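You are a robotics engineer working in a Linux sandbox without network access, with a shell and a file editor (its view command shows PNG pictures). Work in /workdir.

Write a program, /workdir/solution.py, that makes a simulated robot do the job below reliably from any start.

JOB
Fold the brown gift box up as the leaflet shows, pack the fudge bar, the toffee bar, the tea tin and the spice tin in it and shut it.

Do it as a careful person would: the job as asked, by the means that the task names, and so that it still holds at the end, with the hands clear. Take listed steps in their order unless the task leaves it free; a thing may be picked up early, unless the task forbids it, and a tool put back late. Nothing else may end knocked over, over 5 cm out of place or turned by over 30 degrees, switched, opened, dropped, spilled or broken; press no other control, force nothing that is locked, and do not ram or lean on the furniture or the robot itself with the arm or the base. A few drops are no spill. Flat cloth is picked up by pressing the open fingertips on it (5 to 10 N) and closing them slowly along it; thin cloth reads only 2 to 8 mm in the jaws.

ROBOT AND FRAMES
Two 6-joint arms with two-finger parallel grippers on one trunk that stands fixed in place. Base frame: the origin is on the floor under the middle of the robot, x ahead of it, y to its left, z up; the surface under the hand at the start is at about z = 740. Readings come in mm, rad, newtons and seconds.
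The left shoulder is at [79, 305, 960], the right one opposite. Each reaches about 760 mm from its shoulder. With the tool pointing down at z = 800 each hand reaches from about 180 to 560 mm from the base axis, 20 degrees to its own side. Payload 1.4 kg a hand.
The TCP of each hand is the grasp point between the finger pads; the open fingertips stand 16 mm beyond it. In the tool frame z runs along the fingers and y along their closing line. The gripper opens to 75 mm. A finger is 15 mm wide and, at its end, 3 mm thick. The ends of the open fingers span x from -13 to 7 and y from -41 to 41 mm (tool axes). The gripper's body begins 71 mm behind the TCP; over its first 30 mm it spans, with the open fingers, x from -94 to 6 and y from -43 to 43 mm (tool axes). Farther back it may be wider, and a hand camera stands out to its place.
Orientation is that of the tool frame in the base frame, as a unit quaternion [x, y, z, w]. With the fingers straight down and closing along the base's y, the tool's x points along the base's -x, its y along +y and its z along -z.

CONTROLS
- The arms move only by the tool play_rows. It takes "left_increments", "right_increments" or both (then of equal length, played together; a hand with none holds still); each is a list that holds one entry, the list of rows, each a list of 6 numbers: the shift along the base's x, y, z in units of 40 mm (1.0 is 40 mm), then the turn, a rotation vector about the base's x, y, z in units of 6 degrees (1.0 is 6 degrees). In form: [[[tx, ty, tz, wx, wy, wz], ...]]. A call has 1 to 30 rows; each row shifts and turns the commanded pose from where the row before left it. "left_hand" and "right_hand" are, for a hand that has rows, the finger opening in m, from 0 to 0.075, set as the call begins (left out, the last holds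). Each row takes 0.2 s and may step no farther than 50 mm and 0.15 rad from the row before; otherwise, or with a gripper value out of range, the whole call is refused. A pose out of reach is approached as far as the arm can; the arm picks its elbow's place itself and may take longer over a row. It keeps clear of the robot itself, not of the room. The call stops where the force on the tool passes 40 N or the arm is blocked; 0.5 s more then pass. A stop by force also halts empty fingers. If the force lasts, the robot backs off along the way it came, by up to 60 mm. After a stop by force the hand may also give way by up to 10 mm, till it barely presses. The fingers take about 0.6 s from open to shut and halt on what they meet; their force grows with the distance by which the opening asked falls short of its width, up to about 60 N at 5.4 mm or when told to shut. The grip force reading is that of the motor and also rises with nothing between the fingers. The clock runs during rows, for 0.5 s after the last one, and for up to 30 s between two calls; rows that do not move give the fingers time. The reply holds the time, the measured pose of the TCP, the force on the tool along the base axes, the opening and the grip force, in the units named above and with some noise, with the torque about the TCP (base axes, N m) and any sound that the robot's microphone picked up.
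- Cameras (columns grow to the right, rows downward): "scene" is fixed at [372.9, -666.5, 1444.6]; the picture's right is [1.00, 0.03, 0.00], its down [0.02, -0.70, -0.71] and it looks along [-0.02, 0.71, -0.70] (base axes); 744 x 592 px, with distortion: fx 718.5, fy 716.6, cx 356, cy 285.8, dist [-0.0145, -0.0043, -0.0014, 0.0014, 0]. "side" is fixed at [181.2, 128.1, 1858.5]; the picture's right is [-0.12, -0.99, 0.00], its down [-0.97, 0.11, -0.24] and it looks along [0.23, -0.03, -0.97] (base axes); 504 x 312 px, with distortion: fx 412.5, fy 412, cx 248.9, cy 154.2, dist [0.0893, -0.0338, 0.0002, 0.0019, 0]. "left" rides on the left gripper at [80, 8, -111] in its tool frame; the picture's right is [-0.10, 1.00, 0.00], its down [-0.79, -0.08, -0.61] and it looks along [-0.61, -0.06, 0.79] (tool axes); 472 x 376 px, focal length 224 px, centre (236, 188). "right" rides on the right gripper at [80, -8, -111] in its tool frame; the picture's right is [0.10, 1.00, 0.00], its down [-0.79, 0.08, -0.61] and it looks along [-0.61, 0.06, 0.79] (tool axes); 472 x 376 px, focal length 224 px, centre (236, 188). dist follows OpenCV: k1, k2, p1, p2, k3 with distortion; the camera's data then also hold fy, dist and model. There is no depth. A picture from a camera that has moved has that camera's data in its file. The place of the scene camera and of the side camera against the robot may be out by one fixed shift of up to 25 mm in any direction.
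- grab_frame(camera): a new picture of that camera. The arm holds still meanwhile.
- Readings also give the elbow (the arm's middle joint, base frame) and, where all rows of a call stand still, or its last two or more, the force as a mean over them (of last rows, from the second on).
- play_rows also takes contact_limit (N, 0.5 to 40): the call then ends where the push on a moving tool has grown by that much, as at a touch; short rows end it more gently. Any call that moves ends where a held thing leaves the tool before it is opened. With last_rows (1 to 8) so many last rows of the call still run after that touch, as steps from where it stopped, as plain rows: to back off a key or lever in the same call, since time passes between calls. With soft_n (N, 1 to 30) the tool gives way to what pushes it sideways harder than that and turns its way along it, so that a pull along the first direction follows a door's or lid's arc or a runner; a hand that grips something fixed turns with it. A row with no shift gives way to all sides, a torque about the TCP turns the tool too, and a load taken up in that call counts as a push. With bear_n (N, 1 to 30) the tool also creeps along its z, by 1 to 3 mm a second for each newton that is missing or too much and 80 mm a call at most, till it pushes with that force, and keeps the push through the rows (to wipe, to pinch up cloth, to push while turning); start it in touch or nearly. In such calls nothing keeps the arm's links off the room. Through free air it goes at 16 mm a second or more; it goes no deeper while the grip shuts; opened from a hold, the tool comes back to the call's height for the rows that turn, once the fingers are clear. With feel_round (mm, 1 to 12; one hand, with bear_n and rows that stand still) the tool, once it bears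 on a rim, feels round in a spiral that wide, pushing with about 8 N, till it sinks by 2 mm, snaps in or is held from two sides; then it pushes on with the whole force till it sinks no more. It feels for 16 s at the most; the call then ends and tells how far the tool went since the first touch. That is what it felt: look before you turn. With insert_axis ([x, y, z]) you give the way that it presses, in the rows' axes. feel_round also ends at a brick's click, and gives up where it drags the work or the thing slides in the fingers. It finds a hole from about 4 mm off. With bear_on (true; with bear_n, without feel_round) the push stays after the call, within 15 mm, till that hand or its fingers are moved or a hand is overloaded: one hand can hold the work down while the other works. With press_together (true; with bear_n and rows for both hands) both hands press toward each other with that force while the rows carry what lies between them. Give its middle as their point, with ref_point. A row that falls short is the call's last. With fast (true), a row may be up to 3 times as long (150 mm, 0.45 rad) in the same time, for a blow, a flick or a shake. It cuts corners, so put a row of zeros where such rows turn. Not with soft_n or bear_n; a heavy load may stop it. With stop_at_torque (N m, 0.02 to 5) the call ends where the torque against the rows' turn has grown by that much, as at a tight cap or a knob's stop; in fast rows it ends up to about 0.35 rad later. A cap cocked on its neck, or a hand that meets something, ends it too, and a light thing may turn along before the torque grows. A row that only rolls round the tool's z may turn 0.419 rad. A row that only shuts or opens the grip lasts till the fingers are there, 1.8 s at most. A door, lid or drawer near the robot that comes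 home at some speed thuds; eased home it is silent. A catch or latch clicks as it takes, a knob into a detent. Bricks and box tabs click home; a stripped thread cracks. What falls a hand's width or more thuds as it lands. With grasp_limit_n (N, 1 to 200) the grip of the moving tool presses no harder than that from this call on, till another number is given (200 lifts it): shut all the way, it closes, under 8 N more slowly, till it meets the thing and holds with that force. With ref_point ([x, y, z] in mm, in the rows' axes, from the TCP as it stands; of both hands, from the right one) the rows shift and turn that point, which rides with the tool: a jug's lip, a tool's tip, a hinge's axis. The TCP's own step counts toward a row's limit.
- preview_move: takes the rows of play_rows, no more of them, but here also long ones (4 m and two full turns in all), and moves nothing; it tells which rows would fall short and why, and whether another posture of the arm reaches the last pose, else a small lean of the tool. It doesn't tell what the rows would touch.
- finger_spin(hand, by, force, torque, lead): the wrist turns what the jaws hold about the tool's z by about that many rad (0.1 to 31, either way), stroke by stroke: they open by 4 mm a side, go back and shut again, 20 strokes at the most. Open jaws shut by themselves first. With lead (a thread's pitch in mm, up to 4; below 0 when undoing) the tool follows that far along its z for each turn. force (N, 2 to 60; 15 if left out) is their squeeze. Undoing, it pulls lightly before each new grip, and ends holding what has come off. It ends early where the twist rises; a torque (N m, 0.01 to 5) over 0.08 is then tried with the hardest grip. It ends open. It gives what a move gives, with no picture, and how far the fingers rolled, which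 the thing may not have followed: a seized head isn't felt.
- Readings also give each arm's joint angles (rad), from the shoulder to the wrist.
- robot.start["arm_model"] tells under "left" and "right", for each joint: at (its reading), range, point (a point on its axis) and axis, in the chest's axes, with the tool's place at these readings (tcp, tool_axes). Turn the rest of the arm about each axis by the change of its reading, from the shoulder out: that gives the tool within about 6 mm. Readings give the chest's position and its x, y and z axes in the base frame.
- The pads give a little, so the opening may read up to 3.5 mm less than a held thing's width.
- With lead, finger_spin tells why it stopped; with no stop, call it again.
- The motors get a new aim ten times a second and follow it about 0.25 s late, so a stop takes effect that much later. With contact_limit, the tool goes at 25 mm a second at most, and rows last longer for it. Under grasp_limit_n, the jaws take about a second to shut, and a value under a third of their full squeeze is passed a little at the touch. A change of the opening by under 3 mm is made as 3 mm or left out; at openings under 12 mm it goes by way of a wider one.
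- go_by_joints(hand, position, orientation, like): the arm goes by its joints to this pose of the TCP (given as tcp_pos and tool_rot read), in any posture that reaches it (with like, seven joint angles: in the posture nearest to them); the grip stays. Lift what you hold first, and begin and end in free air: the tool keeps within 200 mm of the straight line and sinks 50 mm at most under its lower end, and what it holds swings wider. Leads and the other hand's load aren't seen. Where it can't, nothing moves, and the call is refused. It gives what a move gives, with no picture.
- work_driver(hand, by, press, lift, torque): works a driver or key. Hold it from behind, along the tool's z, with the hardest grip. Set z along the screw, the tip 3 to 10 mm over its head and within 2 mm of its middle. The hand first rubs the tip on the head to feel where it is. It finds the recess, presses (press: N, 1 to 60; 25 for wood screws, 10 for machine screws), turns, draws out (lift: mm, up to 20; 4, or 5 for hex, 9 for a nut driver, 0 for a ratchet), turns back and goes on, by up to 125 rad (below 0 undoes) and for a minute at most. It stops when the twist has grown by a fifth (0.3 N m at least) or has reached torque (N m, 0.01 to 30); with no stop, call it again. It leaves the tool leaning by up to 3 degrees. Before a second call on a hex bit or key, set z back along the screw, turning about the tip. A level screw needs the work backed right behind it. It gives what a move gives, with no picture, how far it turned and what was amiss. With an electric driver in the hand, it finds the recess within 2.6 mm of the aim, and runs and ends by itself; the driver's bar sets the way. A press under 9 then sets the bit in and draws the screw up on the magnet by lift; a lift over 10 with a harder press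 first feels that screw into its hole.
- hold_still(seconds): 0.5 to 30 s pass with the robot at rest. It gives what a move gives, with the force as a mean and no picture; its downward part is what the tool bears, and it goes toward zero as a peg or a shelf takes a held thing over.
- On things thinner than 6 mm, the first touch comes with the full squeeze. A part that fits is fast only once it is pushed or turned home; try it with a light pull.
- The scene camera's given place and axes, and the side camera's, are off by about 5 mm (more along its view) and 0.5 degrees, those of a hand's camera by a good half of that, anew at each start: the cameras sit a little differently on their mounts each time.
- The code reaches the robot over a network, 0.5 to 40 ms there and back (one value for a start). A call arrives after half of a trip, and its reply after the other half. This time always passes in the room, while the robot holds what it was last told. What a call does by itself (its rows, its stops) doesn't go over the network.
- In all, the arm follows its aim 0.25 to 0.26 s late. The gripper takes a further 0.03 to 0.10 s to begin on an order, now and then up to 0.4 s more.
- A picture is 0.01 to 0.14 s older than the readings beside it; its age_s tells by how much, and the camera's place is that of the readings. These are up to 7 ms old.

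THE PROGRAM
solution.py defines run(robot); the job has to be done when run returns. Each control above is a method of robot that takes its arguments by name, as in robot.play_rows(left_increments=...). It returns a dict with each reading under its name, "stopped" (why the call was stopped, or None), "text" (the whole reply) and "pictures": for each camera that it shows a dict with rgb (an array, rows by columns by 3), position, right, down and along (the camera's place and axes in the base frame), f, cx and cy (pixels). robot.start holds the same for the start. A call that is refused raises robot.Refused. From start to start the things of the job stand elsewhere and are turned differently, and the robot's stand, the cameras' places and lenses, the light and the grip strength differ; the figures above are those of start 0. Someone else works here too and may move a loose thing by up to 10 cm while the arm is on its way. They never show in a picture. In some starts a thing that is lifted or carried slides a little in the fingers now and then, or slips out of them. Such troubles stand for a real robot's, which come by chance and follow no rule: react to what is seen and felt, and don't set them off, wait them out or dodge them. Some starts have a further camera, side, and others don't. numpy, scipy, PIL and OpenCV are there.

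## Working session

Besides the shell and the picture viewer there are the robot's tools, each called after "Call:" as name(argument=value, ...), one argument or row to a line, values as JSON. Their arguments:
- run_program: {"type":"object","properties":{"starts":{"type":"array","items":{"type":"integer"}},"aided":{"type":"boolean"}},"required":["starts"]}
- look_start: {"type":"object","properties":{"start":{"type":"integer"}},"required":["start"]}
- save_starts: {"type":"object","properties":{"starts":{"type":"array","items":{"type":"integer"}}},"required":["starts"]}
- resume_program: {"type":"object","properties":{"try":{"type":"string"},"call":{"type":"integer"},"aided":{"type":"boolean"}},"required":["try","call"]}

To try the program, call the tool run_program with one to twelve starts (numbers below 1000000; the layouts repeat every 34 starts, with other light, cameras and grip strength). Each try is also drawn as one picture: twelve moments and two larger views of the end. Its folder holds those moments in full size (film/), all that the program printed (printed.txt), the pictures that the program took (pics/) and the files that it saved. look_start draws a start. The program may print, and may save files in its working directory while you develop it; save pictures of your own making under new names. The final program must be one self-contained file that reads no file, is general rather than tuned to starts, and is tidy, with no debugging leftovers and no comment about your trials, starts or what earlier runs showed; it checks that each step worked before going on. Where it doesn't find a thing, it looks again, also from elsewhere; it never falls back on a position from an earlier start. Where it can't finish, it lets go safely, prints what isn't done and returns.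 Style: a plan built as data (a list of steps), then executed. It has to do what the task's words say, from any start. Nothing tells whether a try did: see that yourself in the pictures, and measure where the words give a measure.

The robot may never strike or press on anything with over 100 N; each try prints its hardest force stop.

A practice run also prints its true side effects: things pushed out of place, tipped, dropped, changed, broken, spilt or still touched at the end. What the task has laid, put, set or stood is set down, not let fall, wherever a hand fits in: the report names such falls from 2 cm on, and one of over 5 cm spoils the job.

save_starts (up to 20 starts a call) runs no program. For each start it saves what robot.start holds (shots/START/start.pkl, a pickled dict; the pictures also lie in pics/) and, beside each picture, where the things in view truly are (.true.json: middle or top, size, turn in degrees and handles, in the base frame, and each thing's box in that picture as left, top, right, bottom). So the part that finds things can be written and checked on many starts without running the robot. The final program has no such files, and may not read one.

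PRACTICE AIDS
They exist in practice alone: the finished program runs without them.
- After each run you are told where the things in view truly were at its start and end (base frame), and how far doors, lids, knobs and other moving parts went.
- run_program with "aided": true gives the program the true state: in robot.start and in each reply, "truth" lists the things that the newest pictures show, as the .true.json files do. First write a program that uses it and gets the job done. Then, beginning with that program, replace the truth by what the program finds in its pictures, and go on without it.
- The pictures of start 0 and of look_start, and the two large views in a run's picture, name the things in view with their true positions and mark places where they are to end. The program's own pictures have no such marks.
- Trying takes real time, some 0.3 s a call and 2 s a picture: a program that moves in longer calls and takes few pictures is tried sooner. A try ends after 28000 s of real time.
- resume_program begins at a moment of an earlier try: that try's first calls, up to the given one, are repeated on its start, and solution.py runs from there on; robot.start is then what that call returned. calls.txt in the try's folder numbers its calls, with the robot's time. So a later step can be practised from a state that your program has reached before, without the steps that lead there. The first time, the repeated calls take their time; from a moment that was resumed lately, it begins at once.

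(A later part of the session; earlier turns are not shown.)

Call:
run_program(
  starts=[13,23,6],
  aided=true,
)

```text
start 13: the program ran to its end; ended at 554 s after 387 calls; force stops 0; side effects: none; picture: runs/047_start13/film.png
truly, at the start (base frame, mm): brown gift box middle [456.0, 40.0, 741.0], turned -44.0 degrees; fudge bar middle [650.0, 379.0, 751.0], turned 25.0 degrees; brown gift box inside top [457.0, 41.0, 743.0], turned -44.0 degrees; toffee bar middle [365.0, -286.0, 751.0], turned 74.0 degrees; tea tin middle [437.0, 303.0, 751.0], turned -140.0 degrees; spice tin middle [550.0, -225.0, 751.0], turned 171.0 degrees; brown gift box inner wall middle [343.0, -77.0, 741.0], turned to -0.0 degrees (shut 90.0, open 0.0); brown gift box wall top middle [363.0, -57.0, 741.0], turned to -0.0 degrees (shut 90.0, open 0.0); brown gift box front wall middle [383.0, -36.0, 741.0], turned to -0.0 degrees (shut 90.0, open 0.0); brown gift box right front ear middle [462.0, -112.0, 741.0], turned to -0.0 degrees (shut 90.0, open 0.0); brown gift box left front ear middle [304.0, 40.0, 741.0], turned to -0.0 degrees (shut 90.0, open 0.0); brown gift box left side middle [377.0, 116.0, 741.0], turned to -0.0 degrees (shut 90.0, open 0.0); brown gift box right side middle [535.0, -36.0, 741.0], turned to -0.0 degrees (shut 90.0, open 0.0); brown gift box left back ear middle [449.0, 191.0, 741.0], turned to 0.0 degrees (shut 90.0, open 0.0); brown gift box back wall middle [528.0, 115.0, 741.0], turned to -0.0 degrees (shut 90.0, open 0.0); brown gift box left lid wing middle [528.0, 258.0, 741.0], turned to 0.0 degrees (shut 90.0, open 0.0)
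truly, at the end (base frame, mm): brown gift box middle [-146.0, -283.0, 88.0], turned 77.0 degrees; fudge bar middle [650.0, 379.0, 751.0], turned 25.0 degrees; brown gift box inside top [-144.0, -283.0, 86.0], turned 77.0 degrees; toffee bar middle [404.0, -519.0, 751.0], turned -33.0 degrees; tea tin middle [442.0, 397.0, 751.0], turned -117.0 degrees; spice tin middle [443.0, -398.0, 751.0], turned 151.0 degrees
truly, parts that move: brown gift box inner wall turns from 90 (shut) to 0 (open) degrees: -0 at the start, -0 to 121.1 on the way, 66.3 at the end; brown gift box wall top turns from 90 (shut) to 0 (open) degrees: -0 at the start, -2 to 63.4 on the way, 9.1 at the end; brown gift box front wall turns from 90 (shut) to 0 (open) degrees: -0 at the start, -0 to 88.4 on the way, 37.9 at the end; brown gift box right front ear turns from 90 (shut) to 0 (open) degrees: -0 at the start, -77.6 to 172 on the way, 88.7 at the end; brown gift box left front ear turns from 90 (shut) to 0 (open) degrees: -0 at the start, -63.4 to 165.9 on the way, 84.1 at the end; brown gift box left side turns from 90 (shut) to 0 (open) degrees: -0 at the start, -0 to 157.3 on the way, 85.1 at the end; brown gift box right side turns from 90 (shut) to 0 (open) degrees: -0 at the start, -0 to 161 on the way, 89.6 at the end; brown gift box left back ear turns from 90 (shut) to 0 (open) degrees: 0 at the start, -63.4 to 171.2 on the way, 87.4 at the end

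start 23: the program ran to its end; ended at 136 s after 91 calls; force stops 0; side effects: none; picture: runs/047_start23/film.png
truly, at the start (base frame, mm): brown gift box middle [448.0, -107.0, 741.0], turned 131.0 degrees; fudge bar middle [370.0, 169.0, 751.0], turned -172.0 degrees; brown gift box inside top [447.0, -108.0, 743.0], turned 131.0 degrees; toffee bar middle [633.0, -474.0, 751.0], turned 67.0 degrees; tea tin middle [560.0, 312.0, 751.0], turned -5.0 degrees; spice tin middle [479.0, -371.0, 751.0], turned -34.0 degrees; brown gift box left lid wing middle [356.0, -318.0, 741.0], turned to 0.0 degrees (shut 90.0, open 0.0); brown gift box lid flap middle [222.0, -303.0, 741.0], turned to 0.0 degrees (shut 90.0, open 0.0); brown gift box lid middle [294.0, -241.0, 741.0], turned to 0.0 degrees (shut 90.0, open 0.0); brown gift box left back ear middle [441.0, -258.0, 741.0], turned to 0.0 degrees (shut 90.0, open 0.0)
truly, at the end (base frame, mm): brown gift box middle [448.0, -107.0, 741.0], turned 131.0 degrees; fudge bar middle [370.0, 169.0, 751.0], turned -172.0 degrees; brown gift box inside top [447.0, -108.0, 743.0], turned 131.0 degrees; toffee bar middle [633.0, -474.0, 751.0], turned 67.0 degrees; tea tin middle [560.0, 312.0, 751.0], turned -5.0 degrees; spice tin middle [479.0, -371.0, 751.0], turned -34.0 degrees; brown gift box left lid wing middle [356.0, -318.0, 741.0], turned to 0.0 degrees (shut 90.0, open 0.0); brown gift box lid middle [294.0, -241.0, 741.0], turned to 0.0 degrees (shut 90.0, open 0.0); brown gift box lid flap middle [222.0, -303.0, 741.0], turned to 0.0 degrees (shut 90.0, open 0.0); brown gift box left back ear middle [441.0, -258.0, 741.0], turned to 0.0 degrees (shut 90.0, open 0.0); brown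 gift box back wall middle [369.0, -176.0, 741.0], turned to -0.0 degrees (shut 90.0, open 0.0); brown gift box right lid wing middle [226.0, -168.0, 741.0], turned to 0.0 degrees (shut 90.0, open 0.0); brown gift box left side middle [520.0, -190.0, 741.0], turned to -0.0 degrees (shut 90.0, open 0.0); brown gift box right back ear middle [297.0, -93.0, 741.0], turned to 0.0 degrees (shut 90.0, open 0.0); brown gift box right side middle [376.0, -24.0, 741.0], turned to 0.0 degrees (shut 90.0, open 0.0); brown gift box right front ear middle [455.0, 44.0, 741.0], turned to -0.0 degrees (shut 90.0, open 0.0)
truly, parts that move: brown gift box left lid wing turns from 90 (shut) to 0 (open) degrees: 0 at the start, 0 to 0 on the way, 0 at the end; brown gift box lid flap turns from 90 (shut) to 0 (open) degrees: 0 at the start, 0 to 0 on the way, 0 at the end; brown gift box lid turns from 90 (shut) to 0 (open) degrees: 0 at the start, 0 to 0 on the way, 0 at the end; brown gift box left back ear turns from 90 (shut) to 0 (open) degrees: 0 at the start, 0 to 0 on the way, 0 at the end; brown gift box right front ear turns from 90 (shut) to 0 (open) degrees: -0 at the start, -0 to -0 on the way, -0 at the end; brown gift box right side turns from 90 (shut) to 0 (open) degrees: 0 at the start, 0 to 0 on the way, 0 at the end; brown gift box back wall turns from 90 (shut) to 0 (open) degrees: -0 at the start, -0 to -0 on the way, -0 at the end; brown gift box right lid wing turns from 90 (shut) to 0 (open) degrees: 0 at the start, 0 to 0 on the way, 0 at the end

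start 6: the program ran to its end; ended at 429 s after 299 calls; force stops 0; side effects: none; picture: runs/047_start6/film.png
truly, at the start (base frame, mm): brown gift box middle [408.0, -57.0, 741.0], turned -20.0 degrees; fudge bar middle [543.0, 381.0, 751.0], turned -100.0 degrees; brown gift box inside top [408.0, -55.0, 743.0], turned -20.0 degrees; toffee bar middle [337.0, -446.0, 751.0], turned -46.0 degrees; tea tin middle [266.0, 134.0, 751.0], turned -132.0 degrees; spice tin middle [412.0, -334.0, 751.0], turned -167.0 degrees; brown gift box left back ear middle [340.0, 78.0, 741.0], turned to 0.0 degrees (shut 90.0, open 0.0); brown gift box inner wall middle [353.0, -210.0, 741.0], turned to -0.0 degrees (shut 90.0, open 0.0); brown gift box wall top middle [363.0, -183.0, 741.0], turned to -0.0 degrees (shut 90.0, open 0.0); brown gift box left lid wing middle [384.0, 172.0, 741.0], turned to 0.0 degrees (shut 90.0, open 0.0); brown gift box front wall middle [373.0, -156.0, 741.0], turned to -0.0 degrees (shut 90.0, open 0.0); brown gift box left front ear middle [269.0, -119.0, 741.0], turned to -0.0 degrees (shut 90.0, open 0.0); brown gift box left side middle [305.0, -20.0, 741.0], turned to -0.0 degrees (shut 90.0, open 0.0); brown gift box back wall middle [443.0, 42.0, 741.0], turned to -0.0 degrees (shut 90.0, open 0.0); brown gift box lid middle [476.0, 135.0, 741.0], turned to 0.0 degrees (shut 90.0, open 0.0); brown gift box right front ear middle [476.0, -193.0, 741.0], turned to -0.0 degrees (shut 90.0, open 0.0)
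truly, at the end (base frame, mm): brown gift box middle [407.0, -103.0, 742.0], turned 0.0 degrees; fudge bar middle [543.0, 381.0, 751.0], turned -100.0 degrees; brown gift box inside top [407.0, -101.0, 743.0], turned 0.0 degrees; toffee bar middle [337.0, -446.0, 751.0], turned -46.0 degrees; tea tin middle [416.0, 405.0, 751.0], turned -59.0 degrees; spice tin middle [475.0, -405.0, 751.0], turned 176.0 degrees; brown gift box right back ear middle [511.0, -4.0, 764.0], turned to -37.0 degrees (shut 90.0, open 0.0); brown gift box right lid wing middle [505.0, 105.0, 742.0], turned to 0.9 degrees (shut 90.0, open 0.0); brown gift box back wall middle [406.0, 2.0, 741.0], turned to -0.0 degrees (shut 90.0, open 0.0); brown gift box right side middle [494.0, -103.0, 767.0], turned to 82.1 degrees (shut 90.0, open 0.0); brown gift box lid middle [406.0, 101.0, 741.0], turned to 0.0 degrees (shut 90.0, open 0.0); brown gift box lid flap middle [405.0, 196.0, 742.0], turned to 0.0 degrees (shut 90.0, open 0.0); brown gift box left back ear middle [303.0, -4.0, 764.0], turned to -32.5 degrees (shut 90.0, open 0.0); brown gift box right front ear middle [466.0, -179.0, 771.0], turned to 88.9 degrees (shut 90.0, open 0.0); brown gift box inner wall middle [408.0, -265.0, 742.0], turned to -0.0 degrees (shut 90.0, open 0.0); brown gift box left front ear middle [348.0, -180.0, 771.0], turned to 87.6 degrees (shut 90.0, open 0.0)
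truly, parts that move: brown gift box left back ear turns from 90 (shut) to 0 (open) degrees: 0 at the start, -64.9 to 0 on the way, -32.5 at the end; brown gift box inner wall turns from 90 (shut) to 0 (open) degrees: -0 at the start, -0 to -0 on the way, -0 at the end; brown gift box wall top turns from 90 (shut) to 0 (open) degrees: -0 at the start, -0 to -0 on the way, -0 at the end; brown gift box left lid wing turns from 90 (shut) to 0 (open) degrees: 0 at the start, 0 to 0.3 on the way, 0.3 at the end; brown gift box front wall turns from 90 (shut) to 0 (open) degrees: -0 at the start, -0 to 0.3 on the way, 0.1 at the end; brown gift box left front ear turns from 90 (shut) to 0 (open) degrees: -0 at the start, -65 to 169.8 on the way, 87.6 at the end; brown gift box left side turns from 90 (shut) to 0 (open) degrees: -0 at the start, -0 to 157.8 on the way, 81.2 at the end; brown gift box back wall turns from 90 (shut) to 0 (open) degrees: -0 at the start, -0.3 to 1 on the way, -0 at the end
```

```bash
cd /workdir; for s in 13 23 6; do echo "--- $s"; cut -c1-150 runs/047_start$s/sum.txt; done
```

```text
--- 13
gauge -11,-1,0 mirror 1.0 0,-2,1,1,0,-4/-3,-3,-4 0,-1,0,3,1,-2/3,3,-3
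== 0 find box 0-39 t61
== 1 find sweets 40-41 t67
== 2 make room 42-81 t125
== 3 fold near side up 82-152 t209 ns:55
!! 153 fold the far side up: the left hand cannot reach
== 4 fold far side up 153-199 t266 fs:72
== 5 square sides 200-230 t309 ns:84 nfe:-32 nbe:-32 fs:89 ffe:-37 fbe:-37
!! 246 fold the front ears in: the box does not look as it should
   look 260 inspect:693<fold_ear err 1,0,0 ffe 22/89 nfe -36/-32 VISION
!! 266 fold the front ears in: the box does not look as it should
   look 280 inspect:693<fold_ear err 2,2,1 ffe 87/89 nfe 23/-32 VISION
   look 295 inspect:693<square_u err 1,2,1 ffe 60/89 nfe -1/85 VISION
== 6 fold front ears in 231-295 t408 ns:68 nfe:85 fs:82 ffe:89
   look 300 inspect:693<fold_ear err 5,-1,1 fbe -36/-37 nbe -44/-32 VISION
   look 321 inspect:693<square_u err 11,-2,3 fbe 88/88 nbe 1/88 VISION
== 7 fold back ears in 296-321 t451 ns:77 nbe:88 fs:74 fbe:88
   look 326 approach:773<pinch err 13,2,3 VISION
== 8 start front wall 322-338 t475 FW:26 ns:85
   look 360 inspect:693<lock_fro err 43,92,-90 FW 90/38 wt 90/0 iw 90/121 VISION
!! 360 lock the front wall: the box does not look as it should
362 let_go:1242 r e-3,-1,-1 F1,2,-2 w54 B:(-63,-293,94,155) heard: thud
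363 let_go:1241 l e-2,0,3 F-1,-1,-2 w75 B:(-156,-284,77,159) heard: thud
!! 367 lock the front wall: the right hand cannot reach
!! 374 lock the front wall: the right hand cannot reach
!! 381 lock the front wall: the right hand cannot reach
== 9 lock front wall 339-387 t554 FW:38 wt:9 iw:66 fs:90
--- 23
15 circle_b:636 l e5,1,-7 F-2,6,0 w0  left hand out of reach, approached as far as the arm can: row 8 (row 8: the arm would meet the other arm; short 
!! 17 find the box: the left hand was held up
19 let_go:1242 l e26,-6,-65 F0,0,-2 w0  left hand out of reach, approached as far as the arm can: row 1 (row 1: the arm would meet the other arm; shor
39 circle_b:636 l e6,2,-9 F-2,6,1 w0  left hand out of reach, approached as far as the arm can: row 8 (row 8: the arm would meet the other arm; short 
!! 41 find the box: the left hand was held up
60 circle_b:636 l e6,2,-9 F-2,6,0 w0  left hand out of reach, approached as far as the arm can: row 8 (row 8: the arm would meet the other arm; short 
!! 62 find the box: the left hand was held up
83 circle_b:636 l e4,4,-7 F-3,6,0 w0  left hand out of reach, approached as far as the arm can: row 8 (row 8: the arm would meet the other arm; short 
!! 85 find the box: the left hand was held up
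== 0 find box 0-91 t136
--- 6
gauge -22,5,0 mirror 1.0 -1,-4,8,-1,0,-2/11,-6,-5 0,-1,0,2,0,0/-11,6,-2
== 0 find box 0-39 t61
== 1 find sweets 40-41 t66
== 2 make room 42-66 t104
   look 71 approach:773<fold_pan err 4,-3,0 VISION
   look 87 check:864 err 6,-3,0 ns -4/7 VISION
   look 113 approach:773<pinch err 6,-1,0 VISION
== 3 fold near side up 67-125 t183 ns:55
!! 126 fold the far side up: the left hand cannot reach
== 4 fold far side up 126-188 t258 fs:72
   look 206 approach:773<press_ov err -5,0,0 VISION
== 5 square sides 189-219 t301 ns:84 nfe:-33 nbe:-33 fs:89 ffe:-38 fbe:-38
   look 229 approach:773<sweep_ea err 4,-1,0 VISION
   look 244 inspect:693<square_u err -2,0,0 ffe -0/89 nfe 58/88 VISION
== 6 fold front ears in 220-244 t340 nfe:88 fs:82 ffe:89
   look 249 inspect:693<fold_ear err 1,1,0 fbe 21/-37 nbe 24/-32 VISION
!! 252 fold the back ears in: the left hand cannot reach
   look 267 inspect:693<fold_ear err 7,1,0 fbe 19/-37 nbe -33/-32 VISION
!! 270 fold the back ears in: the left hand cannot reach
   look 285 inspect:693<fold_ear err 4,2,0 fbe 16/-37 nbe -32/-32 VISION
   look 291 approach:773<sweep_ea err 4,0,0 VISION
!! 291 fold the back ears in: the left hand cannot reach
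!! 296 fold the back ears in: the left hand cannot reach
== 7 fold back ears in 245-299 t430
```

```bash
cd /workdir; cat > tools/t.sh <<'E'
#!/bin/sh
# t.sh START FROM TO [RUN]: trace by call number
d=$(ls -d /workdir/runs/${4:-*}_start$1 | tail -1); awk -v a=$2 -v b=$3 '{if($1+0>0)n=$1+0; else if($2+0>0&&$1!="==")n=$2+0; if(n>=a&&n<=b)print}' $d/trace.txt | cut -c1-${W:-135}
E
sh tools/t.sh 13 339 361; sh tools/t.sh 13 82 152 | grep -v ':78[4-8] ' | cut -d' ' -f1,4-
```

```text
340 pin:889 r e-1,0,-1 F2,1,2 w0 
341 pin:891 l e-1,-2,-2 F-1,2,2 w0 
342 pin:892 l e2,-7,8 F0,1,20 w0 
343 roll_fro:980 r e-1,0,-1 F3,-2,-1 w0 
344 roll_fro:981 r e1,-1,0 F0,1,2 w0 
345 roll_fro:982 r e0,-5,-1 F-1,-2,2 w0 FW:64 wt:4 iw:4
346 roll_fro:983 r e0,-6,-3 F0,-2,0 w50 FW:81 nfe:88
347 roll_fro:984 r e-3,1,-2 F-2,-2,-3 w50 FW:88
348 roll_fro:985 r e-2,-8,2 F-2,2,3 w51 wt:63 iw:96 ns:88 fs:88
349 seat_tab:990 r e2,3,4 F2,1,1 w51 FW:77 wt:32 iw:84
350 seat_tab:991 r e1,6,-4 F6,4,0 w46 wt:5 iw:111
351 seat_tab:992 r e2,4,-2 F-4,4,0 w47 wt:15 iw:105
352 seat_tab:993 r e-3,4,-12 F-1,6,16 w45 wt:23
353 seat_tab:994 r e-6,6,-3 F0,1,-2 w42 wt:4 iw:119
354 seat_tab:995 r e-3,2,-31 F-3,-1,-15 w42 B:(391,-122,0,13) FW:72 wt:-2 BW:13
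355 park:766<inspect l e5,-23,31 F1,0,3 w0 B:(393,-129,0,16)
356 park:766<inspect l e-3,-1,-2 F0,1,-3 w0 BW:6
357 park:766<inspect l e-3,1,2 F0,-1,0 w75 B:(392,-126,0,14)
358 inspect:692<lock_fro r e-2,1,-2 F1,0,-1 w42 B:(344,-198,90,45) FW:38 BW:-2 nfe:84
   look 360 inspect:693<lock_fro err 43,92,-90 FW 90/38 wt 90/0 iw 90/121 VISION
!! 360 lock the front wall: the box does not look as it should
361 let_go:1241 r e-4,-1,-4 F-2,-1,-1 w54 B:(308,-199,90,31) wt:9 iw:66 ns:85
83 e0,-1,0 F2,-1,1 w75 
84 e-1,0,-1 F0,0,2 w75 
 look 86 approach:773<fold_pan err -1,1,0
89 e0,-3,3 F-1,1,25 w75 
90 e1,-5,3 F-9,5,23 w67 
91 e-3,-3,4 F-6,4,21 w66 ns:15
92 e-4,-2,5 F-8,5,22 w65 ns:25
93 e0,-4,5 F2,-2,21 w70 ns:6
94 e2,-3,3 F-1,-1,21 w74 
95 e1,-5,4 F-6,4,23 w66 
96 e-3,-3,5 F-5,4,23 w64 ns:16
97 e0,-6,3 F-4,4,20 w47 B:(446,35,-43,0) ns:7
98 e-2,0,5 F1,-2,20 w70 
99 e-3,1,4 F2,-4,0 w74 
100 e0,-1,3 F-4,3,1 w74 
 look 102 check:864 err -1,1,0 ns 7/7
103 e0,1,-1 F0,-1,2 w74 
 look 105 approach:773<fold_pan err 0,2,0
108 e-1,-1,3 F-1,0,25 w74 
109 e1,-4,4 F-7,5,22 w64 
110 e-3,-1,4 F-7,6,23 w64 ns:22
111 e-4,0,6 F-5,6,22 w62 ns:32
112 e0,-1,5 F2,-2,20 w69 ns:11
113 e0,0,4 F-1,-1,21 w75 
114 e1,-4,3 F-6,4,23 w64 
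115 e-4,0,5 F-3,4,22 w59 ns:22
116 e-6,2,6 F-6,5,22 w58 ns:32
117 e-8,3,7 F-1,2,21 w53 B:(449,33,-43,0) ns:39
118 e-6,3,7 F3,-2,20 w69 ns:15
119 e-6,5,4 F1,-2,-1 w75 
120 e1,-1,2 F2,-1,0 w75 
 look 122 check:864 err 1,0,0 ns 13/15
123 e-2,4,-4 F-4,2,2 w75 
 look 125 approach:773<fold_pan err 0,2,0
128 e0,-2,2 F-2,0,24 w75 
129 e2,-5,4 F-4,3,22 w63 
130 e-3,-1,4 F-4,4,21 w60 ns:30
131 e-6,0,5 F-5,4,21 w54 ns:38
132 e-9,2,7 F-6,5,20 w49 B:(453,29,-43,0) ns:44
133 e-7,3,8 F1,-2,20 w69 ns:18
134 e-6,4,5 F2,-2,0 w75 
135 e-1,0,2 F-5,4,0 w75 
 look 137 check:864 err -1,1,0 ns 16/18
138 e-2,2,-4 F0,-1,0 w75 
 look 140 approach:773<pinch err -1,2,0
141 e-1,0,1 F-1,-1,1 w75 
142 e0,0,1 F0,0,2 w75 
143 e9,-6,40 F-5,3,17 w2 B:(464,24,-43,0) ns:89
144 e11,-4,0 F1,0,0 w2 
145 e3,0,4 F-3,7,0 w2 B:(374,-99,1,1)
146 e4,-1,5 F-6,7,4 w2 ns:106
147 e4,0,2 F2,-2,-1 w2 ns:89
148 e2,1,4 F2,-4,-1 w40 B:(380,-98,1,0) ns:57
149 e2,1,1 F0,-2,-2 w40 
150 e3,2,4 F-5,6,-1 w75 
 look 152 check:864 err 3,1,0 ns 55/55
== near side up 82-152 t209 ns:55
```

```bash
cd /workdir; head -14 runs/037_start13/trace.txt | cut -c1-120; head -10 runs/044_start13/trace.txt | cut -c1-140; sh tools/t.sh 6 250 254; sh tools/t.sh 6 67 125 | grep -v ':78[4-8] ' | cut -d' ' -f1,4- | head -22
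```

```text
179 t226 travel:285<roll_fron r e-1,0,2 F0,0,-2 w40 B:(381,-98,742,0,0) fw:25 lbe:88 lfe:87 ls:89 rbe:84 rfe:86 rs:75
180 t230 travel:286<roll_fron r e-3,1,-4 F0,1,2 w0 
   look 
184 t234 travel:286<hold_down l e-2,2,-4 F-1,1,2 w0 
185 t236 hold_down:385<roll_fron l e1,-3,3 F0,1,20 w0 
186 t238 roll_fron:460 r e-1,4,5 F0,-2,4 w0 
187 t241 roll_fron:461 r e-1,-4,-3 F3,-3,0 w0 fw:63 iw:4 wt:5
188 t242 roll_fron:462 r e-2,-8,-5 F1,-2,0 w49 fw:79 lfe:89
189 t243 roll_fron:463 r e-2,2,-3 F1,-2,-2 w49 fw:88 rfe:89
190 t247 roll_fron:464 r e-1,-5,1 F-3,1,5 w50 iw:60 rs:90 wt:98
== checkpoint sq call 190
191 t248 roll_fron:466 r e0,7,1 F-3,-1,2 w50 iw:45 wt:89
192 t251 roll_fron:467 r e1,1,0 F2,0,0 w20 iw:75
194 t253 roll_fron:469 r e1,1,1 F4,2,1 w8 fw:90 iw:110 wt:70
191 t248 lock_fron:470 r e0,10,1 F-4,-1,3 w50 B:(381,-98,741,0,0) fw:86 iw:45 lbe:88 lfe:89 ls:90 rbe:84 rfe:89 rs:90 wt:86
192 t251 lock_fron:471 r e-1,-1,-5 F6,2,-1 w8 fw:90 iw:112 wt:68
193 t252 lock_fron:472 r e0,-1,-2 F-3,1,0 w10 iw:108 wt:72
194 t254 lock_fron:473 r e1,0,-12 F2,3,16 w10 iw:101 wt:80 heard: click, click
195 t255 lock_fron:474 r e-2,1,-3 F4,2,-2 w24 iw:99
196 t256 lock_fron:475 r e-2,0,-2 F0,0,-2 w24 
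197 t258 lock_fron:476 r e-2,1,1 F0,1,-1 w4 
198 t260 lock_fron:477 r e-2,1,0 F-2,1,23 w4 
199 t262 lock_fron:478 r e0,1,-1 F4,2,-2 w4 
200 t264 let_up:412 l e-5,0,-3 F1,0,-3 w0 
250 pin:889 l e0,0,-1 F2,-2,0 w0 
251 pin:891 r e3,2,0 F0,0,3 w0 
252 pin:892 r e1,0,-1 F0,2,15 w0 
!! 252 fold the back ears in: the left hand cannot reach
253 let_go:1241 r e0,0,1 F-2,0,0 w0 
254 let_go:1242 r e-2,0,-2 F4,1,-2 w0 
68 e0,-1,1 F1,-1,0 w75 
69 e0,-2,0 F-3,4,1 w75 
 look 71 approach:773<fold_pan err 4,-3,0 VISION
74 e-1,-3,-1 F1,-2,21 w75 
75 e0,2,-1 F-7,4,17 w66 
76 e-2,2,-2 F-8,4,17 w65 ns:14
77 e0,1,-1 F-6,2,18 w64 ns:24
78 e1,-3,-2 F2,-4,16 w69 ns:6
79 e-1,-3,0 F1,-3,19 w75 
80 e0,1,-1 F-6,4,20 w65 ns:9
81 e-2,1,-2 F-6,4,18 w64 ns:16
82 e17,-9,-8 F-3,3,14 w17 ns:7
83 e-5,-2,-1 F2,-3,17 w69 
84 e-6,4,0 F2,-4,0 w75 
85 e4,0,2 F-1,0,-1 w75 
 look 87 check:864 err 6,-3,0 ns -4/7 VISION
88 e-2,-1,-3 F-1,-1,-1 w75 
89 e-2,-2,0 F-2,-3,1 w75 
 look 91 approach:773<fold_pan err 0,0,0
94 e-2,1,1 F2,2,23 w75 
95 e-1,-1,2 F-6,1,18 w65 B:(381,-52,-19,0)
96 e-4,-2,2 F-8,0,19 w64 ns:21
```

```bash
cd /workdir && wc -l src/*.py tools/*.py && ls
```

```text
   313 src/a_base.py
   237 src/b_see.py
   157 src/c_look.py
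   378 src/d_fold.py
   130 src/e_pack.py
    81 src/f_job.py
    18 tools/cal1.py
    26 tools/cal2.py
    17 tools/cal3.py
    31 tools/calrun.py
    50 tools/col1.py
    22 tools/col2.py
    11 tools/col3.py
    23 tools/common.py
    99 tools/dev.py
    77 tools/dev_old.py
    39 tools/dry.py
    11 tools/kp.py
     9 tools/lay.py
    91 tools/lib0.py
   106 tools/lib1.py
    40 tools/logs.py
    15 tools/mont.py
    17 tools/ov.py
    15 tools/reach.py
    16 tools/v.py
    73 tools/vis0.py
    14 tools/vt1.py
    20 tools/vt2.py
  2136 total
__pycache__
core.py
pics
runs
shots
solution.py
src
start0
tmp
tools
```

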